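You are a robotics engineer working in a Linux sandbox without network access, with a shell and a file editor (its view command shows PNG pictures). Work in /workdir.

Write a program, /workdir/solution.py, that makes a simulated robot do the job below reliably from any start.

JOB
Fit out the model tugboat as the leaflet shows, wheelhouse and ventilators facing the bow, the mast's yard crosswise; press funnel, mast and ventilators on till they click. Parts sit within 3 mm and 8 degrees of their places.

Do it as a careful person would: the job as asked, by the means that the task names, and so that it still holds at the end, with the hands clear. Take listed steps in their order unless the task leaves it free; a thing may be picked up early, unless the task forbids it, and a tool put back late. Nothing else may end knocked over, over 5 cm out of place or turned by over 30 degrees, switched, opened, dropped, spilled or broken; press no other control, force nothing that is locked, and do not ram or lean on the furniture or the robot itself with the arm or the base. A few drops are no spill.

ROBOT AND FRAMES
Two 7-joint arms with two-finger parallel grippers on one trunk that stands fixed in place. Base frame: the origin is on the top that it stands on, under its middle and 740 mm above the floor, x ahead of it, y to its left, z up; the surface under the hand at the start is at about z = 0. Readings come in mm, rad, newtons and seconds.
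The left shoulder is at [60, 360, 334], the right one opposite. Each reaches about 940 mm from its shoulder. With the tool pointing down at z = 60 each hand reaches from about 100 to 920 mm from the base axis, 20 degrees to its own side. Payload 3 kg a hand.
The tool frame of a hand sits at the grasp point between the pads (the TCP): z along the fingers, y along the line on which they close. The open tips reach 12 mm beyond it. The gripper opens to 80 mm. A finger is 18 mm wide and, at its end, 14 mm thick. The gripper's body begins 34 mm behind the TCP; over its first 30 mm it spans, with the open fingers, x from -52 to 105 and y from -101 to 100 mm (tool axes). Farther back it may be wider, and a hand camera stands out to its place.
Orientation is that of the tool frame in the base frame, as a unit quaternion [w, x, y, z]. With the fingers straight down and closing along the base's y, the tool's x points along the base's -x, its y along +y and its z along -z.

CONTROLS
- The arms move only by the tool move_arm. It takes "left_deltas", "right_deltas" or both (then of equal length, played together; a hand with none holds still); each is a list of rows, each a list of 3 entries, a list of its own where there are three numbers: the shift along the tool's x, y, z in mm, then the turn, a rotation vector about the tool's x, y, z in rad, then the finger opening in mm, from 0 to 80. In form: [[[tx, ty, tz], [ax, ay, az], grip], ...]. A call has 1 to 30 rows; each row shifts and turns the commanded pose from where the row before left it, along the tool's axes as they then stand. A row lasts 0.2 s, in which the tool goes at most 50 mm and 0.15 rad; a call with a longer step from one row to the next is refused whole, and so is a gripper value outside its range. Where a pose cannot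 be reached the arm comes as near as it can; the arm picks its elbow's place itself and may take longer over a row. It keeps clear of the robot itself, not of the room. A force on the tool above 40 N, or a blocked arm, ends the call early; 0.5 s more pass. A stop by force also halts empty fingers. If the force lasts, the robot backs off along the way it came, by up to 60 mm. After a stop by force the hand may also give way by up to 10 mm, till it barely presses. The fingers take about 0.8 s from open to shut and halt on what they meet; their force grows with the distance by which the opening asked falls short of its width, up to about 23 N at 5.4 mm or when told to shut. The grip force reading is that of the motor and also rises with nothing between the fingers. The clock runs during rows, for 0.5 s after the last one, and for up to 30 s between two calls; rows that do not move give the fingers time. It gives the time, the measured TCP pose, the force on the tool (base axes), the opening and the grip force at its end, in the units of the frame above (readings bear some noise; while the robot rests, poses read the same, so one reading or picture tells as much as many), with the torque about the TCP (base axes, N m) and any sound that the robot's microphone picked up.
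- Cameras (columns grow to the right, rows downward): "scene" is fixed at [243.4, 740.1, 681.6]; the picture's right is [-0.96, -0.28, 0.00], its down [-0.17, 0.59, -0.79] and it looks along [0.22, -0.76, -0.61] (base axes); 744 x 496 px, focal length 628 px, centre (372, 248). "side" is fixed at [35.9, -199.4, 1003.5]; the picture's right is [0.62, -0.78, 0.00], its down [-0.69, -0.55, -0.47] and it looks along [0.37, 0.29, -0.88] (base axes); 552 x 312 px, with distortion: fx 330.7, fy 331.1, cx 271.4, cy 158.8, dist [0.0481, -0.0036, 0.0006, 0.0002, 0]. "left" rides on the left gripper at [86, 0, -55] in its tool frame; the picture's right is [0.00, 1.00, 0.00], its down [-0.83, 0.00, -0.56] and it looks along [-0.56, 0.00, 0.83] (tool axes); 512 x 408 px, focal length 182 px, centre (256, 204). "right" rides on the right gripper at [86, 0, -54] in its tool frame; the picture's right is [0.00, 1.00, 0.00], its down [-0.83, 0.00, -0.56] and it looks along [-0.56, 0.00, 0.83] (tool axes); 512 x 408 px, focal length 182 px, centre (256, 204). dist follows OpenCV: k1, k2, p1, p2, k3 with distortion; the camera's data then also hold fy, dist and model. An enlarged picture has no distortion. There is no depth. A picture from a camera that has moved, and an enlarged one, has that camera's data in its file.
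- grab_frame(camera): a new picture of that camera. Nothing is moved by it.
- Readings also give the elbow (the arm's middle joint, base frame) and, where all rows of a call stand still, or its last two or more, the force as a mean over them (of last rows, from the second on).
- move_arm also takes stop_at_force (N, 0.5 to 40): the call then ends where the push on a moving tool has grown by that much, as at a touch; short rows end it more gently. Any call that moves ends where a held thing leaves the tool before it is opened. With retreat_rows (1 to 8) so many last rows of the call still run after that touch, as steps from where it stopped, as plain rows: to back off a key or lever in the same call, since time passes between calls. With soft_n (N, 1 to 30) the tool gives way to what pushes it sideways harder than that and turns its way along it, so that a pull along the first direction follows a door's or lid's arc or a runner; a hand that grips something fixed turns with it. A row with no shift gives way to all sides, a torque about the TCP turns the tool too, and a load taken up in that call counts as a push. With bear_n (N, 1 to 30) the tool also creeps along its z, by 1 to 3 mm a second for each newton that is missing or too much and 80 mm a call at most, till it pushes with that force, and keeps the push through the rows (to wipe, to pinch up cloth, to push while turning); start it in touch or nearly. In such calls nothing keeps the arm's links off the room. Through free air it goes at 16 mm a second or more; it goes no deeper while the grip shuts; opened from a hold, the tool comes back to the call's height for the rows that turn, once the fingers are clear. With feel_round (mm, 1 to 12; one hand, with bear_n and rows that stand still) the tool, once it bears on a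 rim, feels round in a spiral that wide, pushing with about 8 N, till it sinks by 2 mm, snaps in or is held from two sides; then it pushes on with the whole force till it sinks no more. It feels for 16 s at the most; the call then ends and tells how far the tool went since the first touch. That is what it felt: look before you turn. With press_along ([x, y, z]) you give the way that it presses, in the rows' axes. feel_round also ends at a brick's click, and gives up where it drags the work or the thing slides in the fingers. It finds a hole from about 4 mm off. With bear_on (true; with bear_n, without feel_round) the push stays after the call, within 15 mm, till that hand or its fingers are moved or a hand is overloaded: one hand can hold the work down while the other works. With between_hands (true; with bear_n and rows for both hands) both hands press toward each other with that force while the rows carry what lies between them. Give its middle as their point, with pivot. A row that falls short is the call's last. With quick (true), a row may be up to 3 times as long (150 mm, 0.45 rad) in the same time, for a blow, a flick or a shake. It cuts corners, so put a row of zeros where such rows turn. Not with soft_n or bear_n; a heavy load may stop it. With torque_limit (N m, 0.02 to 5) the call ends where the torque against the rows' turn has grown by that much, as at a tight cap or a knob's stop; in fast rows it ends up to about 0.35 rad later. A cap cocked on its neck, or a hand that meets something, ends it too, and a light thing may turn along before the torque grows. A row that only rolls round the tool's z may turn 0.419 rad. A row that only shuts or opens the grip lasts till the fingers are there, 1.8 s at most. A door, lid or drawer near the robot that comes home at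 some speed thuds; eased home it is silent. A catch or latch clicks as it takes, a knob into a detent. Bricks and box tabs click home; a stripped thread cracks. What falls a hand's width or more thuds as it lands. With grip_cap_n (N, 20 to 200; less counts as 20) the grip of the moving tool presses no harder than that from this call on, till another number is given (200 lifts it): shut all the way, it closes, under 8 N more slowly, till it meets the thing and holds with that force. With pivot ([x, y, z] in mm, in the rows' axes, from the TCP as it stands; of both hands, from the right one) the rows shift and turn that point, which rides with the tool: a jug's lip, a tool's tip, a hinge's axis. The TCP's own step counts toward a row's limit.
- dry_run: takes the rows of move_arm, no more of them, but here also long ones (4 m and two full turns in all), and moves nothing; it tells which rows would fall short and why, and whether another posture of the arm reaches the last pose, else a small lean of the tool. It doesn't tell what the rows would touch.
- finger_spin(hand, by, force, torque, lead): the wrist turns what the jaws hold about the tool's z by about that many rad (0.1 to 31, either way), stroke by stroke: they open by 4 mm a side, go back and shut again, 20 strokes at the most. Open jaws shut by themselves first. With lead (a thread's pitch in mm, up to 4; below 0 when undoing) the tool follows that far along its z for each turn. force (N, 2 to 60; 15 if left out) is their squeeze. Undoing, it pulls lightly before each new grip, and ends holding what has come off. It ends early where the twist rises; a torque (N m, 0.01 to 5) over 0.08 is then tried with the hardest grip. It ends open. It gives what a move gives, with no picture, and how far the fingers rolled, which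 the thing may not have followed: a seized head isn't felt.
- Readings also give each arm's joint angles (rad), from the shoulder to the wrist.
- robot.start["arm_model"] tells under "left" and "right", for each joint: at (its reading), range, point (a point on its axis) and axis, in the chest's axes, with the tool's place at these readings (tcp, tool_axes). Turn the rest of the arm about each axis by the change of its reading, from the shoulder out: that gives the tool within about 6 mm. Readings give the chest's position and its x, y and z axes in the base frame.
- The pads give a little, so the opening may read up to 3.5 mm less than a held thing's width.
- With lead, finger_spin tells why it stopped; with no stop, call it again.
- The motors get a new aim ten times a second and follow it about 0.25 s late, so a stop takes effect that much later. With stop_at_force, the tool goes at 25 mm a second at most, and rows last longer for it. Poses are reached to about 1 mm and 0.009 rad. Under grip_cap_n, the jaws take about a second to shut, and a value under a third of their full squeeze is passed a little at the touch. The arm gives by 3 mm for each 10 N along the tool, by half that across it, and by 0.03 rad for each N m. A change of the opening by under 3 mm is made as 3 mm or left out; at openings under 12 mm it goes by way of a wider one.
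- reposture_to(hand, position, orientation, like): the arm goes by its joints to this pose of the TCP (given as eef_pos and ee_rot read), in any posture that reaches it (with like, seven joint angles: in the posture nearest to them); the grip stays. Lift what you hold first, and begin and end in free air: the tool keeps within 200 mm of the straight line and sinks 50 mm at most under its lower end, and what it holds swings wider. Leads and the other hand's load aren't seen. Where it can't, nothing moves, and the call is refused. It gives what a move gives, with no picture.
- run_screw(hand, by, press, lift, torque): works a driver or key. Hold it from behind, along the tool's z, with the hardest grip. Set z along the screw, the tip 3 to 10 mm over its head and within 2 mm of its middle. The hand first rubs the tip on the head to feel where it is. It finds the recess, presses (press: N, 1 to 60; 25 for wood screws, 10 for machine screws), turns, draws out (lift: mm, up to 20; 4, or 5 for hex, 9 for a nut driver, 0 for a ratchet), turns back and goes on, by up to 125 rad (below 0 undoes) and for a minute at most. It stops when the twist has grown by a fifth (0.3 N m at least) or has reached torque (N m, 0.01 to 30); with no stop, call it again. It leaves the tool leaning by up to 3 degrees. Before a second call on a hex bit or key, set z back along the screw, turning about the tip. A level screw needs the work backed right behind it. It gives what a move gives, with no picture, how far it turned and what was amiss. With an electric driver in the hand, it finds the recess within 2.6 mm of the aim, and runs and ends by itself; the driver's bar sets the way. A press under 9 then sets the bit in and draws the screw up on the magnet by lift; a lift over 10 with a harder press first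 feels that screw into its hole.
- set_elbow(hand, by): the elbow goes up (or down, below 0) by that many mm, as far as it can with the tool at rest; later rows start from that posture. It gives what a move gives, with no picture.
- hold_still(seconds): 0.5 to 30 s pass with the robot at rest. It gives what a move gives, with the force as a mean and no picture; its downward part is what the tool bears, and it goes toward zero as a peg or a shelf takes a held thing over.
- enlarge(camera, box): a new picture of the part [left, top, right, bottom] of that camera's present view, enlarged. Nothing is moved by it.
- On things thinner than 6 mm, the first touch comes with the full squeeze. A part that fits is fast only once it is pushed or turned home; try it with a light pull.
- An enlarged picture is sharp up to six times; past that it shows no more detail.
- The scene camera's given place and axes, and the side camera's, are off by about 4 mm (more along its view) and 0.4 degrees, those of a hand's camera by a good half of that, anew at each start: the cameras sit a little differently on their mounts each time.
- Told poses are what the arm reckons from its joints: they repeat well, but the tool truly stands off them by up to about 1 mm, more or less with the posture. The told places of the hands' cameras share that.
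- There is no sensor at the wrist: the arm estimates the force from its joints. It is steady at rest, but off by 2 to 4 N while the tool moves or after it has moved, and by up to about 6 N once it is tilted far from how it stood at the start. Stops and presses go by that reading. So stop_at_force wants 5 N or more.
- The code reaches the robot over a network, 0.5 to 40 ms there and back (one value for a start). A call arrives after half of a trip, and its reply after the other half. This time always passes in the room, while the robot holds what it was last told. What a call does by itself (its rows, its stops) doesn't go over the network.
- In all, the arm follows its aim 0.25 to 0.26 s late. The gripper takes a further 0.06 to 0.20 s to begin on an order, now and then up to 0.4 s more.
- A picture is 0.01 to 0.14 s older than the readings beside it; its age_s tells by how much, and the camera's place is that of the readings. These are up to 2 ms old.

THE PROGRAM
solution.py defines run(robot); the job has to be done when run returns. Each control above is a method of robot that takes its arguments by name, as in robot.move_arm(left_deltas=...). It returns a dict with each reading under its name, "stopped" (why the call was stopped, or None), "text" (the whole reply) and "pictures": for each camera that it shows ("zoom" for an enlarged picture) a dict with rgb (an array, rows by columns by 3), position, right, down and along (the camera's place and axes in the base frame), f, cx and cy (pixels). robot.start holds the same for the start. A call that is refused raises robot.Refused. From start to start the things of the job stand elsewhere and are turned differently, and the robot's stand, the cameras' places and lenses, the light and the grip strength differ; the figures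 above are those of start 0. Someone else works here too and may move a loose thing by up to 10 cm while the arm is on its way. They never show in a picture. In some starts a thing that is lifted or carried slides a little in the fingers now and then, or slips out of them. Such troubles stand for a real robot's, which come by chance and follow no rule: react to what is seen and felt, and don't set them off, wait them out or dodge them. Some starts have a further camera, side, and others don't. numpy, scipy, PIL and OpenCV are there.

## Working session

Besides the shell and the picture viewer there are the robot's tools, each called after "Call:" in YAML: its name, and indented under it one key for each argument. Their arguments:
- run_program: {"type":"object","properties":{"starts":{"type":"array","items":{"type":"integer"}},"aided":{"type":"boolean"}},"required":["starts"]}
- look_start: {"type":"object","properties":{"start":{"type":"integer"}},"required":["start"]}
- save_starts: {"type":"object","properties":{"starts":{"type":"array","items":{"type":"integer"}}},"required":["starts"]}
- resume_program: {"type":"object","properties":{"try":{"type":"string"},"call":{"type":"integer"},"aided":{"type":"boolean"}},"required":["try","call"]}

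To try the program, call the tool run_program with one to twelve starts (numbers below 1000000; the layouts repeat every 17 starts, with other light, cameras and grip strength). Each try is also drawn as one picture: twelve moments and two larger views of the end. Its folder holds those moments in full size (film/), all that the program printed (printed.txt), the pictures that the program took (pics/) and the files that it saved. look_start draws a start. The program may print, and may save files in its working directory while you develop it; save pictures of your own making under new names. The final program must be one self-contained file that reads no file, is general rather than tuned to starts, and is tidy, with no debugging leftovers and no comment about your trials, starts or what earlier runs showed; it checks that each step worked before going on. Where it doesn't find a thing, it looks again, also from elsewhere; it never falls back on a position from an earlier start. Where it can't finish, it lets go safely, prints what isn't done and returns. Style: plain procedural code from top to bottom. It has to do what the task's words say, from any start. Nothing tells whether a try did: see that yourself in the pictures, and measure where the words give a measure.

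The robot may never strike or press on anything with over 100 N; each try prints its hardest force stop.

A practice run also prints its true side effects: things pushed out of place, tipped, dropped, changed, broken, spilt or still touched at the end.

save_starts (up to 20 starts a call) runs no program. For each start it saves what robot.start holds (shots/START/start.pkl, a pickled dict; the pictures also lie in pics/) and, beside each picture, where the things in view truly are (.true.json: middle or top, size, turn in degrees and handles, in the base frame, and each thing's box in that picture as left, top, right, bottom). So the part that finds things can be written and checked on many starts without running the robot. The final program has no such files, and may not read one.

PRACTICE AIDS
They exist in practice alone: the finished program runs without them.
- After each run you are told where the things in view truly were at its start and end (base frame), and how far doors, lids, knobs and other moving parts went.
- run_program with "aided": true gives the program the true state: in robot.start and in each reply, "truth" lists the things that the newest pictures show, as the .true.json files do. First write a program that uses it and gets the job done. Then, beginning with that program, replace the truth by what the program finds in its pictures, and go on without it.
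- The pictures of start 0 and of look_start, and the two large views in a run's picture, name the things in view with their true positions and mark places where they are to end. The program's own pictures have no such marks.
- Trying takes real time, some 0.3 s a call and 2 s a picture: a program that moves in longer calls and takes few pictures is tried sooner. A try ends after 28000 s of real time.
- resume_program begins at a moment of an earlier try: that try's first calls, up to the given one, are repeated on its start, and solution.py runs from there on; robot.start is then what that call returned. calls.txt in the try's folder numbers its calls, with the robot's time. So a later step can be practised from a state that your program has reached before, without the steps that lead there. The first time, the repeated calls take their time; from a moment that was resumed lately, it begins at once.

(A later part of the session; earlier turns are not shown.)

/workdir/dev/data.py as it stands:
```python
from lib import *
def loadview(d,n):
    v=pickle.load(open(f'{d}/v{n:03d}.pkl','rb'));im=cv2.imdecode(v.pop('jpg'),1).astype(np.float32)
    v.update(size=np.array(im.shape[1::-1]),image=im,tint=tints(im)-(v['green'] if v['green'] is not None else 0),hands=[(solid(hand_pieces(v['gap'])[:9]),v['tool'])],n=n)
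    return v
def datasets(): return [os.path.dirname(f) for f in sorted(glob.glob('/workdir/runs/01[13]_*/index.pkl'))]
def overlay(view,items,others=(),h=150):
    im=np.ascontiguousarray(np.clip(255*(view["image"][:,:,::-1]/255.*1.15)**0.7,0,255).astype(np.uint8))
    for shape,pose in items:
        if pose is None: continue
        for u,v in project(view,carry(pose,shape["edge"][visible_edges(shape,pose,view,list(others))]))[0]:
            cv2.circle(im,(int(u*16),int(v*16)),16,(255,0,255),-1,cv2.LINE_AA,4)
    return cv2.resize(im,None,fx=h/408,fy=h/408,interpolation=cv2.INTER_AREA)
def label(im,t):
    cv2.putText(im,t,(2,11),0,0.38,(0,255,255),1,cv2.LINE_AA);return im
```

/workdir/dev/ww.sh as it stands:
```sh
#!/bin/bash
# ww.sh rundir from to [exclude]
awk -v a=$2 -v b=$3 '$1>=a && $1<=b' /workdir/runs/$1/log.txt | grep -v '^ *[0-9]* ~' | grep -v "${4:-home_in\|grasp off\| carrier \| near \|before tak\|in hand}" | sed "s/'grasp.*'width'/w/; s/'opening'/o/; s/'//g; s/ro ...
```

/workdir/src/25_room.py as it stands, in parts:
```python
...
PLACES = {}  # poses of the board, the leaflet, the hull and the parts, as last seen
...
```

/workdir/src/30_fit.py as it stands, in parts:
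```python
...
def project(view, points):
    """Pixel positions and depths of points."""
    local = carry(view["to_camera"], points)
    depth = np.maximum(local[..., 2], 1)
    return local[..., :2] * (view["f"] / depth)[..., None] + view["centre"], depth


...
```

```bash
cd /workdir/dev; export OMP_NUM_THREADS=1 OPENBLAS_NUM_THREADS=1; cat > q1.py <<'EOF'
from data import *
d='/workdir/runs/025_start105'
V=[loadview(d,n) for n in range(109,121)]
PLACES.update(V[-1]['places']);print({k:p[:3,3].round(0).tolist() for k,p in PLACES.items()})
p=np.array([345,-247,16.]);ims=[]
for v in V:
    (u,w),dep=project(v,p)
    if 0<u<512 and 0<w<408:
        im=overlay(v,[],h=408);cv2.circle(im,(int(u),int(w)),30,(0,0,255),1);ims.append(label(im,str(v['n'])))
cv2.imwrite('/tmp/m.png',np.hstack(ims[:3]));print(len(ims))
EOF
python3 q1.py
```

```text
{'board': [356.0, -8.0, 0.0], 'hull': [410.0, -9.0, 75.0], 'leaflet': [521.0, -31.0, 0.0], 'lifeboat': [306.0, -38.0, 9.0], 'winch': [287.0, -211.0, 9.0], 'mast': [205.0, -285.0, 16.0], 'deckhouse': [410.0, 1.0, 75.0], 'wheelhouse': [410.0, 44.0, 100.0], 'funnel': [410.0, -7.0, 102.0], 'vent 1': [425.0, -48.0, 102.0]}
3
```

View /tmp/m.png

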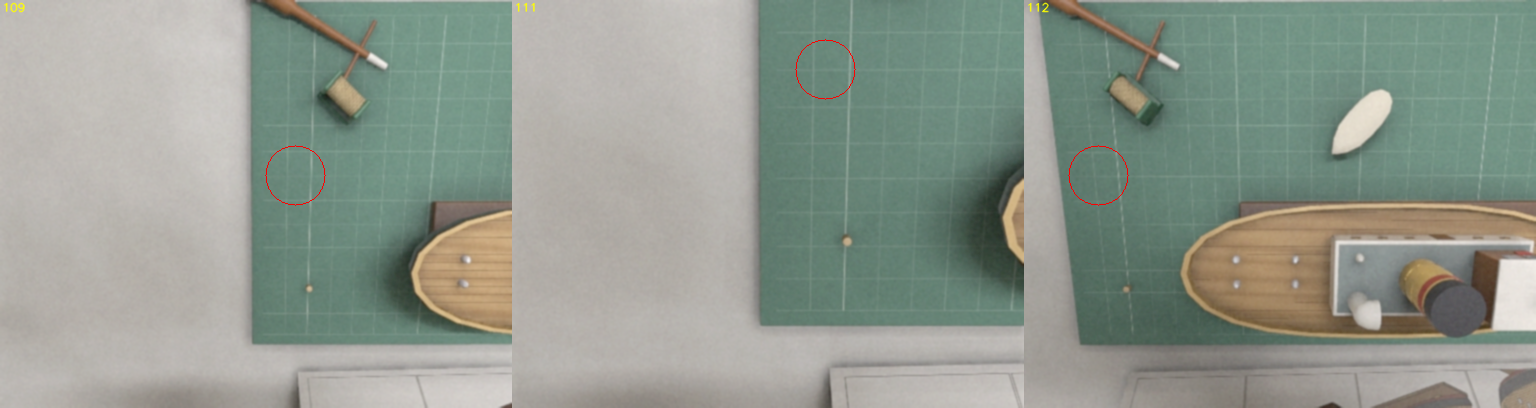

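```bash
cd /workdir/dev; grep -n " move vent 1" ../runs/025_start110/log.txt | cut -c1-20,150-260; T=$(grep " move vent 1" ../runs/025_start110/log.txt | tail -1 | awk '{print $1}'); T2=$(grep "inspect vent 2" ../runs/025_start110/log.txt | tail -2 | head -1 | awk '{print $1}'); echo $T $T2; awk -v a=$T '$1>=a+60 && $1<=a+330' ../runs/025_start110/log.txt | grep -v "rep \|home_in" | sed "s/'//g; s/row [0-9]* ([a-z]* hand): //; s/the force on the tool changed.*/touch/; s/stop_at_force/s/" | cut -c1-150 | head -75
```

```text
300:1468 move vent 176.7 -48.0]', 'hand': 'right', 'final': 'False'}
332:1565 move vent 1 -0.7 119.6]', 'hand': 'right', 'final': 'False'}
367:1654 move vent 1.4 89.8]', 'hand': 'left', 'final': 'True'}
1654 2606
1714 ~ mov l t662.3 [374.8 -100.9 133.8|-126.2 -106.2 -25.5] F [-0.1  1.   0. ] g 12.20 {s: 10}  
1715 ~ mov l t663.0 [374.9 -100.7 133.7|-125.9 -105.9 -26.5] F [-1.  1.  1.] g 12.20 {s: 10}  
1717 in hand vent 1 0.68 0.04 [0.0 -0.0 0.0|-0.0 0.0 0.1] [-2.6 -0.1 14.5|-173.6 15.0 -33.6]
1718 carrier deckhouse 0.87 [0.0 0.0 -0.0|0.0 0.0 0.0] lean 0.57 75.37
1720 ~ mov l t664.7 [375.3 -100.4 128.7|-126.3 -106.3 -25.6] F [1.6 0.5 0.8] g 12.20 {s: 10}  
1721 ~ mov l t665.4 [375.1 -100.4 128.6|-126.3 -106.3 -25.6] F [1.5 0.5 1. ] g 12.20 {s: 10}  
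1722 ~ mov l t666.1 [375.2 -100.2 127.6|-126.3 -106.3 -25.6] F [ 1.  -1.   1.2] g 12.20 {s: 10}  
1727 ! mov l t668.9 [375.0 -100.9 117.0|-126.0 -105.8 -25.8] F [0.4 0.8 3.5] g 12.20 {s: 8} touch
1727 down [-0.05 -0.46  0.98]
1729 in hand vent 1 0.72 0.05 [-0.0 -0.0 0.0|-0.1 0.0 -0.1] [-2.6 -0.0 14.5|-173.7 15.0 -33.6]
1735 ~ mov l t672.4 [375.2 -101.1 116.7|-125.9 -106.0 -25.8] F [-0.3  3.4 13.4] g 12.20 {bear_n: 14}  
1737 ~ mov l t673.1 [374.7 -99.9 117.7|-126.0 -105.8 -25.8] F [2.1 0.3 1.6] g 12.20   
1742 ~ mov l t676.1 [374.9 -101.2 115.6|-125.9 -105.7 -25.3] F [-1.6  4.7 20.1] g 12.20 {bear_n: 19}  
1744 ! mov l t676.8 [374.8 -100.2 116.0|-126.0 -105.9 -25.5] F [ 0.2 -0.4  1.4] g 12.20   heard: snap
1751 ~ mov l t679.7 [375.1 -100.6 115.7|-125.9 -105.8 -25.1] F [-5.   7.9 25.5] g 12.20 {bear_n: 24}  
1753 ~ mov l t680.4 [374.7 -100.3 116.2|-126.0 -106.1 -25.5] F [-0.3  0.2 -0.8] g 12.20   
1760 ~ mov l t683.3 [375.2 -100.7 115.7|-126.0 -105.8 -25.1] F [-5.7  8.7 29.7] g 12.20 {bear_n: 30}  
1762 ~ mov l t684.0 [374.8 -100.3 116.1|-126.0 -106.1 -25.5] F [-0.4 -1.6 -0.6] g 12.20   
1763 in hand vent 1 0.74 0.45 [0.4 0.0 0.0|0.0 -0.7 0.2] [-2.2 -0.1 14.7|-173.7 15.2 -32.6]
1763 pressed False [-0.25  0.14  0.08] [0.6 0.3 0.1|0.1 -0.7 0.1]
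1766 ~ mov l t685.9 [374.8 -100.7 117.1|-125.8 -105.7 -25.8] F [-0.5  1.3  0.3] g 21.10   
1767 ~ mov l t686.6 [374.6 -99.5 117.1|-126.0 -106.1 -25.5] F [-0.1  0.6  0.1] g 21.10   
1769 ~ mov l t689.4 [370.7 -118.3 163.2|-126.1 -106.1 -25.4] F [0.6 1.6 0. ] g 21.10 {s: 15}  
1769 carrier deckhouse 0.92 [0.0 0.2 0.5|-0.0 0.1 -0.1] lean 0.62 75.89
1770 after vent 1 0.81 0.66 0.29 0.74 [-0.3 -0.1 -0.3|0.0 0.7 0.0]
1771 ~ mov l t691.1 [370.8 -118.1 162.9|-126.1 -106.1 -25.4] F [0.4 1.9 0. ] g 0.00   
1773 ~ mov r t692.6 [305.2 -409.9 530.0|0.4 -180.0 -0.0] F [ 0.6 -0.4 -0.7] g 0.00   
1776 ~ mov l t694.5 [370.5 -117.1 193.1|-126.1 -106.1 -25.4] F [-0.1  2.1  0.9] g 0.00   
1778 ~ mov l t696.5 [375.1 -97.7 221.3|-127.2 -127.2 -0.7] F [2.4 2.7 0.4] g 0.00 {s: 15}  
1779 before taking 0.78 0.58 [0.1 -0.3 -0.0|0.0 0.0 -0.1]
1783 ~ mov l t701.6 [375.6 -97.5 157.0|127.3 127.3 -0.4] F [1.4 2.  0.4] g 0.00 {s: 8}  
1784 ~ mov l t703.7 [375.3 -96.8 151.3|127.1 127.5 -0.4] F [2.5 0.5 3.3] g 0.00 {s: 5}  
1788 ~ mov l t706.6 [375.7 -97.0 150.9|127.0 127.4 -0.4] F [ 0.5  2.  13.7] g 0.00 {bear_n: 14}  
1790 ~ mov l t707.4 [375.5 -96.8 151.4|-127.2 -127.2 0.4] F [3.8 0.8 2.3] g 0.00   
1794 ~ mov l t710.3 [376.2 -97.3 150.9|127.0 127.4 -0.2] F [ 2.5  4.5 20. ] g 0.00 {bear_n: 19}  
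1795 ~ mov l t711.0 [375.8 -96.8 151.4|127.0 127.4 -0.2] F [2.8 1.3 2.8] g 0.00   
1798 ~ mov l t713.9 [376.3 -97.3 150.8|126.9 127.2 -0.2] F [ 0.8  8.1 23.5] g 0.00 {bear_n: 24}  
1800 ~ mov l t714.6 [375.4 -96.5 151.5|127.0 127.4 -0.2] F [ 1.9 -0.9  1.6] g 0.00   
1803 ~ mov l t717.5 [376.2 -97.4 150.9|126.8 127.1 0.0] F [-2.7  7.4 29.5] g 0.00 {bear_n: 30}  
1804 ~ mov l t718.2 [375.4 -96.5 151.7|127.1 127.3 -0.2] F [3.3 0.7 1. ] g 0.00   
1805 ~ mov l t719.0 [375.5 -97.1 157.0|-127.6 -126.8 -0.2] F [1.3 0.8 1.4] g 0.00   
1807 ~ mov l t721.3 [375.8 -96.9 221.9|127.1 127.5 0.0] F [2.1 0.2 0.8] g 0.00   
1811 ~ mov l t723.9 [317.0 -98.8 239.1|-156.7 -65.6 -28.1] F [ 2.2 -0.2  1.5] g 0.00 {s: 15}  
1813 ~ mov l t725.2 [374.1 -154.7 237.6|-157.1 -65.1 -27.1] F [ 1.9  0.6 -1.4] g 0.00   
1815 carrier deckhouse 0.94 [-0.9 -0.5 -0.2|0.2 0.1 -0.0] lean 0.49 75.67
1816 after vent 1 0.87 0.60 0.65 0.23 [-0.1 -0.0 -0.6|0.2 0.1 0.0]
1817 ~ mov l t727.2 [373.9 -154.6 237.6|-157.4 -65.0 -27.3] F [ 2.   0.8 -0.8] g 0.00   
1818 ~ mov r t728.3 [305.2 -409.9 530.0|0.4 -180.0 -0.0] F [-0.4 -0.2  0. ] g 0.00   
1822 ~ mov l t731.2 [376.1 -98.4 221.7|-155.6 -90.3 -0.2] F [3.2 0.8 2. ] g 0.00 {s: 15}  
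1823 before taking 0.82 0.61 [0.2 0.1 0.0|-0.0 -0.0 0.1]
1828 ~ mov l t736.3 [375.8 -98.2 155.2|155.8 89.7 -0.2] F [-0.6  0.3  0.8] g 0.00 {s: 8}  
1831 ! mov l t738.3 [375.8 -98.3 151.4|155.8 89.7 -0.2] F [0.1 1.2 1.9] g 0.00 {s: 5} touch
1837 ~ mov l t741.2 [376.3 -98.6 151.0|-155.9 -89.8 0.4] F [ 0.1  2.8 14. ] g 0.00 {bear_n: 14}  
1839 ~ mov l t741.9 [376.1 -98.3 151.4|-155.9 -89.8 0.4] F [ 1.2 -1.1 -0.1] g 0.00   
1844 ~ mov l t744.8 [376.6 -99.0 150.9|156.0 89.9 -0.2] F [-0.4  3.8 18.1] g 0.00 {bear_n: 19}  
1847 ~ mov l t745.5 [375.6 -98.3 151.5|-155.9 -89.8 0.4] F [ 1.6 -0.2  2.1] g 0.00   
1852 ~ mov l t748.4 [376.4 -98.7 151.1|155.9 89.8 -0.2] F [-2.3  4.1 24. ] g 0.00 {bear_n: 24}  
1854 ~ mov l t749.1 [375.7 -97.9 151.5|156.0 89.9 0.0] F [1.6 1.  1.3] g 0.00   
1861 ~ mov l t752.1 [376.6 -99.2 150.9|155.8 89.7 0.4] F [-3.9  9.6 31.5] g 0.00 {bear_n: 30}  
1863 ~ mov l t752.8 [376.2 -98.4 151.3|156.0 89.8 -0.4] F [0.6 1.7 4.8] g 0.00   
1864 ~ mov l t753.5 [375.7 -97.6 155.4|-155.5 -90.5 0.4] F [0.9 1.  0.8] g 0.00   
1867 ~ mov l t755.8 [375.2 -97.4 221.3|155.8 89.8 0.4] F [1.4 1.7 1.2] g 0.00   
1870 ~ mov l t758.2 [348.4 -69.9 245.6|-166.1 -68.8 0.2] F [1.9 1.5 0.3] g 0.00 {s: 15}  
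1873 ~ mov l t759.5 [403.6 -124.6 245.2|166.1 68.8 0.4] F [0.6 1.8 0.2] g 0.00   
1874 carrier deckhouse 0.87 [-0.4 -0.6 -0.1|-0.0 0.1 0.2] lean 0.54 75.60
1875 after vent 1 0.82 0.64 0.78 0.23 [-0.2 0.1 -0.8|0.1 -0.1 0.1]
1877 ~ mov l t761.4 [403.7 -125.0 245.5|166.0 68.8 0.4] F [0.4 3.  0.4] g 0.00   
1878 ~ mov r t762.5 [305.2 -409.8 530.0|0.4 -180.0 -0.0] F [-1.1 -1.1  0.1] g 0.00   
1882 ~ mov l t765.2 [376.5 -99.0 221.2|-173.6 -46.7 -0.0] F [1.7 1.3 0.4] g 0.00 {s: 15}  
1883 before taking 0.81 0.60 [-0.2 0.1 -0.0|-0.0 -0.0 0.1]
1889 ~ mov l t770.3 [376.5 -98.4 155.1|173.5 46.7 0.0] F [ 2.7 -0.6  0.6] g 0.00 {s: 8}  
1892 ! mov l t772.1 [376.5 -99.2 151.5|173.5 46.7 0.0] F [-0.2 -0.5  2.2] g 0.00 {s: 5} touch
1898 ~ mov l t775.0 [376.9 -99.4 151.1|173.5 46.7 0.0] F [-2.   1.6 12.7] g 0.00 {bear_n: 14}  
1899 ~ mov l t775.7 [376.9 -99.3 152.4|173.6 46.7 0.0] F [2.1 1.  0.8] g 0.00   
1904 ~ mov l t778.6 [377.0 -99.7 150.8|173.5 46.5 0.2] F [-0.2  3.6 18.6] g 0.00 {bear_n: 19}  
```

```bash
cd /workdir/dev; awk '$1>=2640 && $1<=2790' ../runs/025_start113/log.txt | grep -v "rep \|home_in" | sed "s/'//g; s/row [0-9]* ([a-z]* hand): //; s/the force on the tool changed.*/touch/; s/stop_at_force/s/" | cut -c1-190 | tail -32;  ./ww.sh 025_start113 2790 3100 | head -30
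```

```text
2647 carrier hull 0.88 [0.3 0.3 0.1|-0.0 0.1 0.0] lean 0.46 75.05
2647 after lifeboat 0.93 0.58 0.85 0.51 [-0.6 -0.0 -0.6|-0.4 -0.0 -0.3]
2649 ~ mov l t1046.4 [394.5 -131.2 172.0|178.8 -0.7 17.8] F [ 1.7 -1.2 -2. ] g 31.30   
2652 ~ mov l t1048.4 [201.6 -113.0 136.0|179.9 0.0 0.2] F [ 0.5 -2.9 -0.4] g 31.30 {s: 15}  
2655 ~ mov l t1049.7 [202.1 -193.9 134.4|-179.7 -0.0 0.5] F [ 1.7 -2.1 -1.7] g 31.30   
2659 inspect mast 0.69 [181.9 -97.4 7.3|64.2 62.4 -40.4]
2668 move mast {cost: 3.31, grasp: [-8.9 1.0 49.7|4.9 87.9 -5.1], width: 7, opening: 12, goal: [295.2 -164.1 16.9|-129.6 -11.3 124.4], hand: left, final: False}
2675 ~ mov l t1059.4 [202.0 -193.8 134.2|-179.8 -0.0 0.5] F [ 1.6 -1.7 -2.1] g 12.20   
2683 ~ mov l t1066.1 [176.9 -144.4 86.3|97.5 136.4 12.2] F [ 1.  -0.2 -0.4] g 12.20 {s: 15}  
2684 before taking 0.68 0.58 [-0.1 -0.2 -0.4|0.2 -0.1 -0.0]
2688 ~ mov l t1069.1 [187.6 -144.8 47.1|97.5 136.2 13.2] F [ 0.1 -2.5 -0.7] g 12.20 {s: 8}  
2688 near mast 0.72 [2.1 -0.4 0.7|-0.1 -0.9 0.7]
2690 ~ mov l t1069.9 [187.9 -144.4 43.9|97.3 135.1 12.3] F [ 0.5 -2.1  0.3] g 12.20 {s: 10}  
2691 ~ mov l t1071.0 [187.9 -144.4 43.9|97.3 135.1 12.4] F [ 0.5 -2.   0.4] g 12.20   
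2695 ~ mov l t1074.3 [195.0 -145.0 18.4|97.3 134.7 12.2] F [-0.7 -2.   2.2] g 12.20 {s: 8}  
2695 grasp off [-0.0 -0.1 -1.4|0.0 -0.3 0.3]
2698 ~ mov l t1075.7 [195.4 -145.0 18.1|96.6 135.2 12.2] F [ 0.3 -3.2  2.3] g 5.70   
2702 ~ mov l t1077.8 [196.0 -144.3 77.0|96.6 135.2 12.2] F [ 0.7 -2.1 -0.3] g 5.70   
2703 in hand mast 0.68 2.08 [-1.9 0.1 -0.6|0.1 0.6 -1.3] [50.5 -0.1 6.4|-3.9 -87.0 4.1]
2707 ~ mov l t1079.8 [195.6 -144.3 122.0|96.6 135.1 12.4] F [ 0.1 -4.4 -0.2] g 5.70   
2711 SETBACK mast it has left the fingers
2720 ~ mov l t1088.8 [305.1 409.7 380.7|0.5 -179.5 -0.0] F [ 0.6 -1.7  0.2] g 0.00 {s: 15}  
2723 ~ mov l t1090.8 [304.4 410.4 530.4|0.5 179.9 0.0] F [ 0.4 -2.4 -1.4] g 0.00   
2725 ~ mov r t1092.2 [304.0 -409.1 380.1|0.4 -180.0 0.5] F [ 0.9  0.9 -0.9] g 26.70   
2729 ~ mov r t1095.8 [396.3 -278.0 310.7|-0.0 -160.1 -0.2] F [ 0.6 -0.2  0.2] g 26.70 {s: 15}  
2735 ~ mov r t1099.5 [396.5 -97.5 309.2|-0.0 -160.1 -0.2] F [0.7 2.2 0.1] g 26.70 {s: 15}  
2742 ~ mov r t1103.5 [305.8 -410.2 379.9|0.2 -180.0 0.5] F [0.1 0.5 0.6] g 26.70 {s: 15}  
2744 ~ mov r t1104.8 [304.9 -409.6 529.7|-0.5 -179.9 -0.4] F [1.3 1.3 0.4] g 26.70   
2746 ~ mov l t1106.2 [305.0 410.8 380.1|0.5 180.0 0.2] F [-0.8 -1.9  0.1] g 0.00   
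2752 ~ mov l t1111.0 [396.0 262.4 310.0|0.2 -159.9 -0.2] F [-1.  -2.4 -0.8] g 0.00 {s: 15}  
2757 ~ mov l t1113.5 [396.6 83.1 309.5|-0.2 -160.3 0.3] F [-2.1 -1.2 -0.1] g 0.00 {s: 15}  
2761 leaflet 0.76 [168.7 -8.2 0.0|0.0 0.0 1.1]
2865 inspect mast 0.72 [283.2 -98.0 17.2|61.9 -76.9 58.9]
2870 move mast {cost: 3.53, w: 12.50, o: 26.50, goal: [410.4 97.3 75.2|-0.2 0.5 89.8], hand: left, final: True}
2953 ! mov l t1205.5 [411.2 104.0 116.6|80.0 -80.9 59.6] F [ 0.3 -5.7  0.4] g 10.90 {s: 8} touch
2953 down [ 0.23  0.08 10.52]
2966 ! mov l t1209.6 [410.5 106.3 108.8|79.9 -80.6 59.3] F [ 0.4 -6.2  1.4] g 10.90 {bear_n: 10, feel_round: 3} it sank and bears again, or is held from two sid
2974 ! mov l t1212.6 [410.4 106.3 107.6|79.7 -80.7 59.2] F [-2.6 -5.3 15. ] g 10.90 {bear_n: 14}  heard: snap
2977 pressed True [-0.77  2.38  1.52] [2.2 1.1 1.3|0.4 -0.1 -0.3]
2986 after mast 0.87 0.67 3.73 1.43 [2.4 1.0 0.8|-0.7 0.8 -1.0]
3010 after deckhouse 0.70 0.40 0.51 1.70 [0.1 -0.5 -0.5|-1.6 0.2 0.4]
3034 after wheelhouse 0.76 0.64 1.46 0.84 [-0.3 0.0 -1.5|0.2 0.8 0.2]
3042 after winch 0.74 0.73 1.10 1.05 [0.1 -0.2 -1.1|-1.0 -0.0 -0.1]
3048 after lifeboat 0.96 0.66 0.78 1.87 [-1.0 -0.3 -0.5|-0.0 1.9 -0.1]
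```

```bash
cd /workdir/dev; W=150 ./ww.sh 025_start111 1330 4700 "home_in\|grasp off\| carrier \| near \|before tak\|in hand\|mount\|board \[\|leaflet" | grep -v "inspect.* 0\.[0-3][0-9] \[" | grep -v "inspect [wlm]"
```

```text
1330 move wheelhouse {cost: 0.45, w: 40, o: 54, goal: [359.0 44.1 102.0|-0.4 0.7 89.9], hand: right, final: True}
1381 down [-0.44  0.9  -0.72]
1387 pressed False [-0.44  0.9  -0.72] [1.2 0.5 -0.8|0.0 -0.1 0.3]
1394 after wheelhouse 0.81 0.64 1.71 0.43 [1.1 0.5 -1.1|0.0 0.3 0.3]
1411 inspect funnel 0.79 [144.5 247.9 22.9|-5.0 90.0 15.2]
1420 move funnel {cost: 2.85, w: 28, o: 42, goal: [359.7 -7.9 101.8|-0.5 0.2 -119.9], hand: right, final: True}
1482 ! mov r t490.3 [362.9 -1.8 165.6|59.8 -117.1 28.3] F [-1.4  0.8 -0.6] g 26.60 {s: 8} touch
1482 down [-0.32 -0.02 10.32]
1497 ! mov r t496.8 [366.0 1.2 157.8|59.6 -116.8 28.6] F [-1.4  0.6  0.3] g 26.60 {bear_n: 10, feel_round: 3} it sank and bears again, or is held from
1502 ! mov r t499.7 [366.0 1.1 155.9|59.6 -116.8 28.6] F [-4.  -4.5 14.9] g 26.60 {bear_n: 14}  heard: snap
1504 pressed True [2.98 2.18 1.52] [-3.6 1.1 1.8|-0.4 0.5 0.1]
1513 after funnel 0.79 0.32 1.77 0.28 [-0.3 0.1 1.7|-0.1 -0.2 -1.5]
1526 inspect vent 1 0.79 [140.3 191.9 6.1|-32.8 61.6 19.6]
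1540 move vent 1 None
1595 ! mov r t549.2 [190.6 210.3 21.3|173.9 -46.6 0.0] F [-0.7 -0.6 -0.3] g 0.00 {s: 5} touch
1595 push vent 1 [191.2 210.3 21.0|-173.9 46.6 0.0] [-32.   0.   0.] 0.30
1613 inspect vent 1 0.64 [115.9 203.5 6.5|55.2 110.1 126.3]
1650 move vent 1 {cost: 3.98, w: 38, o: 43, goal: [236.8 134.1 15.5|11.5 -109.8 -113.4], hand: right, final: False}
1691 SETBACK vent 1 it has slid too far in the fingers
1715 ! mov r t626.2 [180.1 -61.2 25.9|-103.9 126.0 -5.5] F [-0.8  1.6  0.7] g 37.30 {s: 6} touch
1731 inspect vent 1 0.72 [162.2 -60.1 15.3|85.6 48.3 82.7]
1785 move vent 1 {cost: 2.81, w: 13, o: 27, goal: [338.7 -109.7 74.3|0.7 -0.3 119.8], hand: left, final: False}
1849 ! mov l t699.6 [176.5 -62.6 56.4|-177.5 11.7 23.9] F [-0.8 -0.4  0.3] g 0.00  the held thing left the tool; the commanded pose is now the measure
1849 SETBACK vent 1 it has left the fingers
1918 inspect vent 1 0.66 [153.8 -61.1 15.0|105.4 11.7 99.2]
1934 move vent 1 {cost: 4.03, w: 13, o: 27, goal: [338.0 -109.5 75.8|0.7 -0.5 149.9], hand: left, final: False}
1987 SETBACK vent 1 no arm gets there
1990 ! mov l t776.3 [167.9 -65.0 112.5|-174.4 28.2 24.1] F [-0.9  0.2  0.7] g 0.00  the held thing left the tool; the commanded pose is now the measur
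2080 inspect vent 1 0.64 [62.4 -77.6 6.5|-108.1 24.8 -105.6]
2111 move vent 1 {cost: 6.77, w: 38, o: 52, goal: [168.1 -69.0 15.5|-96.4 0.0 -70.0], hand: left, final: False}
2175 ! refused left [258.7 -67.4 215.4|-149.4 97.5 17.7] [ 0.69  0.03  0.42  2.33  0.09  0.96 -3.25] from [-0.45  0.46  2.03  2.42 -0.48  1.1  -2.72]
2189 ! no way left 3 35 35 [183.7 -58.3 74.3|-155.8 65.5 24.3] [ 1.22  0.31  0.03  2.38  0.14  0.76 -2.8 ]
2215 ! mov l t885.4 [184.4 -58.5 24.2|-156.6 65.7 23.2] F [-0.6  0.4  1.8] g 37.30 {s: 6} touch
2253 inspect vent 1 0.77 [166.9 -67.3 15.5|-99.4 -12.3 -79.9]
2265 move vent 1 {cost: 3.66, w: 13, o: 27, goal: [357.8 -110.0 75.5|0.2 0.6 -60.1], hand: right, final: False}
2319 SETBACK vent 1 it has slid too far in the fingers
2345 ! mov r t949.6 [178.5 -59.1 26.3|-162.4 -67.6 31.8] F [-1.3  0.5 -0.9] g 12.10 {s: 6} touch
2636 inspect vent 1 0.68 [165.6 -66.7 15.5|-100.3 -10.7 -81.4]
2690 inspect vent 2 0.64 [263.7 4.7 15.4|37.2 79.1 -41.2]
2716 inspect vent 1 0.76 [166.4 -66.6 15.5|-99.9 -10.8 -81.2]
2749 move vent 1 {cost: 6.62, w: 13, o: 27, goal: [358.0 -109.8 75.7|0.0 0.0 -60.2], hand: right, final: False}
2854 inspect vent 1 0.56 [357.6 -109.8 75.8|0.0 0.1 -61.8]
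2859 move vent 1 {cost: 1.40, w: 13, o: 27, goal: [343.4 -47.9 102.2|-0.7 0.2 89.8], hand: left, final: True}
2882 ! mov l t1276.6 [357.7 -109.3 92.6|83.6 -147.3 8.3] F [-2.   2.1  2.6] g 26.80 {s: 8} touch
2889 ! mov l t1282.9 [360.4 -105.7 115.7|83.6 -147.3 8.5] F [ 0.1  0.6 -0.3] g 16.60 {s: 8} touch
2890 SETBACK vent 1 the fingers met something
3433 inspect vent 1 0.42 [508.6 148.9 3.3|31.0 -11.4 -80.0]
3650 ! refused left [94.0 -189.3 235.6|157.2 65.1 -27.7] [ 1.44  0.06  0.03  2.33  0.49  0.59 -1.28] from [ 0.9  -0.31  0.03  2.48  0.33  0.86 -0.9 ]
3838 after vent 1 0.28 0.32 6.83 109.52 [-11.7 -1.0 3.4|-54.3 37.5 -87.4]
3843 inspect vent 1 0.44 [383.8 -52.5 111.4|56.1 -66.8 -66.7]
3866 inspect vent 1 0.47 [334.0 -52.7 111.2|-67.7 58.8 -79.6]
3908 move vent 1 {cost: 1.20, w: 13, o: 27, goal: [180.8 -74.1 15.5|-85.4 -13.5 0.0], hand: left, final: False}
3947 SETBACK vent 1 it is no longer there
4059 inspect vent 1 0.70 [381.6 -83.5 75.8|1.0 -0.0 179.3]
4095 move vent 1 None
4167 push vent 1 [367.2 -57.3 114.5|155.9 90.0 -0.0] [ 16.   -27.71   0.  ] -1.44
4201 inspect vent 1 0.72 [390.5 -99.4 82.1|13.4 -94.0 60.5]
4232 move vent 1 None
4284 SETBACK vent 1 no arm gets there
4294 inspect vent 1 0.77 [390.9 -99.3 82.1|13.4 -93.7 60.4]
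4324 move vent 1 None
4373 SETBACK vent 1 no arm gets there
4608 inspect vent 1 0.70 [391.2 -99.3 82.5|12.8 -94.1 61.0]
4673 inspect vent 2 0.64 [263.9 4.6 15.4|37.4 79.2 -41.1]
4685 inspect vent 1 0.69 [390.8 -99.0 82.5|12.6 -94.0 60.9]
```

```bash
cd /workdir/dev; W=150 ./ww.sh 025_start111 4700 6400 "home_in\|grasp off\| carrier \| near \|before tak\|in hand\|mount\|board \[\|leaflet" | grep -v "inspect.* 0\.[0-3][0-9] \[" | head -48; awk '$1>=2859 && $1<=2890' ../runs/025_start111/log.txt | grep "near\|before\|home" | cut -c1-150
```

```text
4707 move vent 1 None
4769 ! mov l t2291.2 [341.9 -109.8 88.8|-118.9 -119.5 -15.8] F [-2.6  3.7 -0.3] g 0.00 {s: 5} touch
4769 push vent 1 [342.0 -109.8 89.2|-119.3 -119.3 -15.7] [30.91 -8.28  0.  ] -0.41
4790 inspect vent 1 0.59 [387.8 -97.5 82.9|67.3 -69.0 69.7]
4874 move vent 1 {cost: 2.09, w: 18, o: 32, goal: [218.8 130.0 15.5|23.4 -87.5 23.6], hand: right, final: False}
4974 ! mov r t2393.6 [195.5 117.6 28.3|22.6 -161.8 20.3] F [-2.7  0.1 -0.6] g 16.90 {s: 6} touch
4986 inspect vent 1 0.74 [219.0 130.3 15.5|23.9 -86.8 23.1]
5016 move vent 1 {cost: 3.91, w: 18, o: 32, goal: [358.9 -109.0 76.0|-0.0 -0.0 -90.1], hand: right, final: False}
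5076 ! mov r t2469.0 [359.0 -120.6 105.8|-75.9 -77.8 -64.3] F [-6.3  0.4 -3.1] g 16.60 {s: 6} touch
5101 inspect vent 2 0.63 [264.0 4.6 15.4|37.5 79.0 -41.1]
5106 move vent 2 None
5130 inspect winch 0.56 [272.7 35.4 9.1|0.7 -0.1 -160.9]
5189 ! mov l t2567.3 [182.2 -58.6 28.5|-75.1 -131.1 -22.3] F [-1.6  1.8  0.9] g 33.80 {s: 6} touch
5201 inspect vent 2 0.64 [264.2 4.6 16.9|39.7 83.0 -40.3]
5205 move vent 2 None
5284 ! mov r t2639.5 [278.8 23.3 24.0|161.3 -43.2 43.4] F [-2.5  1.3 -0.7] g 0.00 {s: 5} touch
5284 push vent 2 [278.6 23.4 22.6|161.1 -43.2 43.2] [-16.   -27.71   0.  ] 1.41
5310 inspect vent 2 0.72 [259.6 -31.1 17.4|-16.7 89.3 16.9]
5331 move vent 2 {cost: 1.90, w: 13, o: 27, goal: [222.1 82.8 15.5|-43.7 77.8 48.0], hand: left, final: False}
5366 SETBACK vent 2 it has slid too far in the fingers
5373 ! refused left [221.2 96.6 118.5|-175.8 -1.2 -37.6] [ 0.39 -0.26  0.66  3.02 -1.04  0.24 -1.07] from [ 0.7  -0.1   0.35  2.8  -0.97  0.43 -0.99]
5389 ! mov l t2722.2 [221.0 97.2 24.0|-175.8 -0.9 -37.7] F [-0.8  2.  -1.6] g 12.20 {s: 6} touch
5411 inspect vent 2 0.76 [213.9 97.4 15.5|1.3 85.7 -0.5]
5424 move vent 2 {cost: 17.11, w: 13, o: 27, goal: [338.9 -109.0 76.0|0.0 0.0 -0.1], hand: right, final: False}
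5477 ! mov r t2795.0 [329.5 -109.6 93.7|0.4 106.7 -1.1] F [-3.6  2.7 -0.6] g 12.10 {s: 6} touch
5502 inspect vent 2 0.64 [337.7 -108.7 76.1|0.3 0.3 0.0]
5511 move vent 2 {cost: 1.29, w: 13, o: 27, goal: [344.2 -47.1 102.5|-0.7 0.2 90.0], hand: left, final: True}
5565 down [-0.32 -0.02 -1.87]
5603 ! mov l t2888.8 [344.8 -51.8 116.5|-90.7 -120.0 -24.2] F [-3.   2.9  1.2] g 12.20 {s: 8} touch
5603 down [ 0.22 -0.44  0.51]
5640 pressed False [ 0.72 -0.04  1.71] [-0.1 -0.6 1.8|0.1 0.0 0.4]
5647 after vent 2 0.81 0.65 2.18 2.82 [-2.0 -0.3 -1.8|0.0 2.5 1.4]
5662 ! mov l t2923.7 [345.2 -48.3 152.3|46.8 173.8 0.0] F [-1.3  2.8  0.5] g 0.00 {s: 5} touch
5666 ! mov l t2926.6 [345.4 -48.5 150.7|46.8 173.7 0.0] F [-4.1  3.8 14.3] g 0.00 {bear_n: 14}  heard: snap
5684 inspect winch 0.53 [181.5 -58.5 9.2|-0.0 0.7 -60.0]
5688 move winch {cost: 0.47, w: 34, o: 48, goal: [358.4 -88.9 75.0|-0.4 0.7 -90.5], hand: left, final: True}
5756 down [ 0.04 -0.62 -0.28]
5811 down [-0.16 -0.22 -0.32]
5826 pressed False [-0.16 -0.22 -0.32] [-1.1 -0.6 0.2|-0.7 2.1 -0.4]
5835 after winch 0.69 0.65 2.28 2.34 [0.1 -0.4 -2.2|-1.4 1.8 -0.2]
5844 inspect lifeboat 0.67 [180.6 -169.5 9.0|0.0 -0.1 -81.7]
5849 move lifeboat {cost: 4.74, w: 60, o: 74, goal: [359.0 -130.8 75.3|0.3 0.2 89.7], hand: left, final: True}
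5927 down [ 0.48  0.44 -0.33]
5931 pressed False [ 0.48  0.44 -0.33] [0.8 -0.5 -0.4|-0.3 -0.4 -0.4]
5938 after lifeboat 0.78 0.54 0.23 0.44 [0.1 -0.1 -0.2|-0.2 -0.4 0.0]
5950 inspect mast 0.59 [285.5 -147.4 17.9|45.7 -83.7 37.3]
5960 move mast {cost: 1.79, w: 12.50, o: 26.50, goal: [198.6 -194.9 16.9|-88.1 -61.7 -89.0], hand: left, final: False}
6013 ! mov l t3150.7 [208.5 -172.7 23.3|150.2 95.8 3.0] F [-1.5  1.8 -0.6] g 11.30 {s: 6} touch
2872 before taking 0.80 0.74 [0.5 -1.4 0.0|-0.0 -0.0 0.9]
2876 near vent 1 0.82 [0.0 -0.0 -0.8|-0.8 -0.3 -0.1]
2877 home_in [0.2 0.2 -0.2|0.0 -0.1 0.3]
2886 home_in [-0.1 0.7 -0.4|-0.0 0.1 -0.1]
```

```bash
cd /workdir/dev; R=../runs/025_start111; ls $R | grep "^s.*vent1_\(take\|near\)" | tr '\n' ' '; ls ../runs/025_start105 | grep "s10[456]"; 
```

```text
s095_vent1_take.jpg s098_vent1_take.jpg s099_vent1_near.jpg s106_vent1_take.jpg s107_vent1_near.jpg s123_vent1_take.jpg s124_vent1_near.jpg s141_vent1_take.jpg s142_vent1_near.jpg s148_vent1_take.jpg s149_vent1_near.jpg s187_vent1_take.jpg s188_vent1_near.jpg s194_vent1_take.jpg s195_vent1_near.jpg s302_vent1_take.jpg s319_vent1_take.jpg s356_vent1_take.jpg s359_vent1_take.jpg s360_vent1_near.jpg s368_vent1_take.jpg s369_vent1_near.jpg s104_vent2_inspect.jpg
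s105_vent2_take.jpg
s106_vent2_near.jpg
```

```bash
cd /workdir/dev; awk '$1>=1715 && $1<=1785' ../runs/025_start109/log.txt | grep -v "rep \|home_in" | sed "s/'//g; s/row [0-9]* ([a-z]* hand): //; s/the force on the tool changed.*/touch/; s/stop_at_force/s/" | cut -c1-190 | tail -16; grep "carrier hull" ../runs/025_start109/log.txt | cut -c1-90 | awk 'NR%3==0' | head -12;  W=190 ./ww.sh 025_start114 1200 2500 | head -40
```

```text
1746 move winch {cost: 3.65, grasp: [0.0 -1.0 24.5|-119.3 119.3 15.6], width: 16, opening: 30, goal: [282.6 18.8 9.0|0.0 0.0 30.0], hand: left, final: False}
1750 ~ mov l t615.6 [246.3 -267.7 138.2|-177.2 -0.0 31.1] F [-0.3  1.3  0.9] g 29.80   
1755 ~ mov l t620.6 [191.3 -214.3 98.5|157.5 57.7 6.6] F [1.2 0.3 0.3] g 29.80 {s: 15}  
1756 before taking 0.82 0.68 [-0.1 0.1 0.0|-0.0 -0.0 0.1]
1758 ~ mov l t623.6 [197.2 -221.1 58.3|157.5 57.7 6.6] F [0.1 1.  1.1] g 29.80 {s: 8}  
1760 near winch 0.82 [0.0 -0.0 -0.2|-0.1 -0.4 -0.2]
1760 ~ mov l t624.4 [197.6 -222.8 57.7|158.0 57.7 6.8] F [-0.3  1.9  0.5] g 29.80 {s: 10}  
1761 ~ mov l t625.1 [197.7 -222.6 56.6|157.9 57.7 6.6] F [0.2 1.3 1.1] g 29.80 {s: 10}  
1762 ~ mov l t625.8 [196.5 -222.4 56.7|157.4 58.1 6.1] F [1.1 1.6 0.5] g 29.80 {s: 10}  
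1762 ~ mov l t626.9 [196.8 -222.2 56.7|157.4 58.1 6.1] F [1.1 1.4 0.6] g 29.80   
1765 ~ mov l t630.2 [201.2 -226.5 29.6|157.4 58.1 6.1] F [1.6 1.2 0.2] g 29.80 {s: 8}  
1765 grasp off [0.1 -0.5 -0.1|-0.2 -0.3 -0.3]
1768 ! mov l t631.9 [200.1 -226.5 29.6|157.8 58.2 6.9] F [0.5 0.7 0.4] g 14.80  the force on the tool passed its limit at 40 N (the readings are from after  
1770 ~ mov l t634.0 [199.9 -226.4 89.9|157.8 58.2 6.9] F [ 0.1  1.8 -1.6] g 14.80   
1772 in hand winch 0.86 1.14 [-0.2 -0.5 -0.4|0.9 0.3 -0.0] [5.9 0.2 24.2|119.6 -119.5 -14.8]
1775 ~ mov l t635.8 [200.0 -226.6 119.5|157.8 58.2 6.9] F [ 0.9  1.2 -1.5] g 14.80   
1283 carrier hull 0.87 [-0.0 0.0 -0.1|0.0 -0.0 -0.0] lean 0.04 75.63
1913 carrier hull 0.81 [-0.2 -0.1 0.4|0.1 -0.1 -0.0] lean 0.13 75.48
2039 carrier hull 0.93 [-0.7 3.0 0.4|-0.1 -0.1 -0.7] lean 0.24 75.71
2145 carrier hull 0.87 [0.0 0.1 -0.0|0.1 -0.0 -0.0] lean 0.06 75.49
2379 carrier hull 0.90 [0.4 0.2 -0.0|-0.1 0.0 -0.0] lean 0.16 75.67
2421 carrier hull 0.98 [0.2 0.1 0.1|0.0 -0.0 0.0] lean 0.19 75.70
2669 carrier hull 0.85 [-0.1 0.1 -0.2|0.2 -0.1 0.0] lean 0.71 75.02
2758 carrier hull 0.97 [1.2 -0.7 -0.6|-1.1 0.1 -0.1] lean 0.06 75.00
1287 inspect vent 1 0.80 [162.9 -23.2 15.5|-55.0 -70.5 -11.3]
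1317 move vent 1 {cost: 11.65, w: 13, o: 27, goal: [289.9 -109.5 75.6|-0.2 0.3 -150.1], hand: right, final: False}
1391 ! no way right 0 14.39 31.28 [281.8 -109.6 137.1|-142.4 0.2 -107.6] [-0.14 -0.94  1.73  2.94 -1.34  0.38 -0.16]
1397 ! no way right 0 14.39 31.28 [281.8 -109.6 137.1|-142.4 0.2 -107.6] [-0.14 -0.94  1.73  2.94 -1.34  0.38 -0.16]
1408 ! no way right 0 14.39 31.28 [281.8 -109.6 137.1|-142.4 0.2 -107.6] [-0.14 -0.94  1.73  2.94 -1.34  0.38 -0.16]
1443 ! refused right [206.3 -84.4 148.2|59.2 148.5 33.9] [ 0.14 -0.38  0.85  2.88 -2.13 -0.09 -2.35] from [ 0.12 -0.1   1.02  2.8  -1.4   0.29 -2.98]
1449 ! refused right [237.4 -72.5 160.0|122.6 85.3 66.4] [ 0.1  -0.64  1.16  2.95 -1.72  0.16 -1.36] from [ 0.23 -0.36  0.75  2.92 -2.03 -0.04 -2.48]
1458 ! no way right 3 14.39 31.28 [281.8 -109.6 137.1|-142.4 0.2 -107.6] [-0.14 -0.94  1.73  2.94 -1.34  0.38 -0.16]
1458 SETBACK vent 1 no arm gets there
1489 ! mov r t649.0 [155.4 -13.6 24.2|64.0 154.4 -12.3] F [0.9 0.4 0.6] g 11.70 {s: 6} touch
1531 inspect vent 1 0.80 [162.1 -22.9 15.5|-55.7 -70.3 -11.8]
1589 move vent 1 {cost: 35.99, w: 13, o: 27, goal: [289.9 -109.5 75.6|-0.2 0.3 -150.1], hand: right, final: False}
1657 SETBACK vent 1 no arm gets there
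1677 ! mov r t759.0 [154.5 -13.3 24.3|66.5 154.2 -12.4] F [ 1.2 -0.6  0.7] g 11.70 {s: 6} touch
1710 inspect vent 1 0.79 [161.2 -22.9 15.5|-56.3 -69.5 -13.2]
1723 move vent 1 {cost: 16.88, w: 13, o: 27, goal: [289.9 -109.5 75.6|-0.2 0.3 -150.1], hand: right, final: False}
1784 SETBACK vent 1 no arm gets there
1805 ! mov r t857.2 [154.1 -13.0 24.1|68.9 154.3 -12.4] F [ 1.  -1.6  0.4] g 11.90 {s: 6} touch
1823 ! refused right [76.2 -233.0 268.4|87.9 -10.1 -12.3] [-0.21 -0.19  1.6   2.65  0.08  2.1  -1.74] from [-0.21  0.26  1.57  2.62 -0.46  1.59 -2.51]
1831 ! no way right 3 35 35 [305.0 -410.0 380.0|0.0 -180.0 0.0] [-0.3  -1.04  0.07  2.76  0.07  1.42 -0.27]
1854 inspect vent 1 0.79 [160.0 -22.9 15.5|-58.0 -68.4 -15.0]
1895 move vent 1 {cost: 41.77, w: 13, o: 21, goal: [289.9 -109.5 75.6|-0.2 0.3 -150.1], hand: right, final: False}
2013 SETBACK vent 1 no arm gets there
2047 ! mov r t978.8 [153.2 -13.5 25.0|72.1 152.4 -15.8] F [-0.3 -0.1  0.6] g 11.70 {s: 6} touch
2092 mount left [ 89.72  -1.48 -53.76] 0.51
2095 board [254.08  -8.66   0.  ] -0.00 hull 315.73 [308.8   -8.41  76.  ] 0.00 0.74
2118 mount right [ 81.1   -0.08 -52.36] 0.50
2122 board [253.77 -10.29   0.  ] 0.00 hull 316.93 [308.93  -9.84  76.  ] -0.00 0.73
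2154 leaflet 0.84 [170.5 15.5 0.0|0.0 0.0 2.7]
2173 inspect lifeboat 0.73 [193.9 -183.3 9.1|-0.2 -0.2 -163.8]
2195 inspect winch 0.70 [243.7 -276.4 9.1|-0.0 -0.5 -82.7]
2219 inspect mast 0.68 [58.5 -167.0 7.3|11.6 84.1 5.7]
2242 inspect vent 1 0.79 [157.8 -24.5 15.5|-59.8 -67.0 -17.2]
2277 inspect vent 2 0.73 [219.2 272.0 17.0|29.3 86.2 -30.0]
2312 inspect vent 1 0.78 [158.0 -24.3 15.5|-59.7 -67.0 -17.2]
2342 move vent 1 {cost: 3.63, w: 38, o: 52, goal: [165.1 -74.1 15.5|-62.6 -62.6 0.0], hand: right, final: False}
2415 SETBACK vent 1 it has slid too far in the fingers
2441 ! mov r t1197.6 [176.8 93.3 24.4|139.3 -105.8 6.1] F [0.2 0.3 0.8] g 37.00 {s: 6} touch
2456 inspect vent 1 0.79 [196.1 95.5 15.8|-13.4 -91.3 35.7]
2474 move vent 1 {cost: 1.96, w: 13, o: 27, goal: [165.0 -22.3 15.5|-62.6 -62.6 0.0], hand: right, final: False}
```

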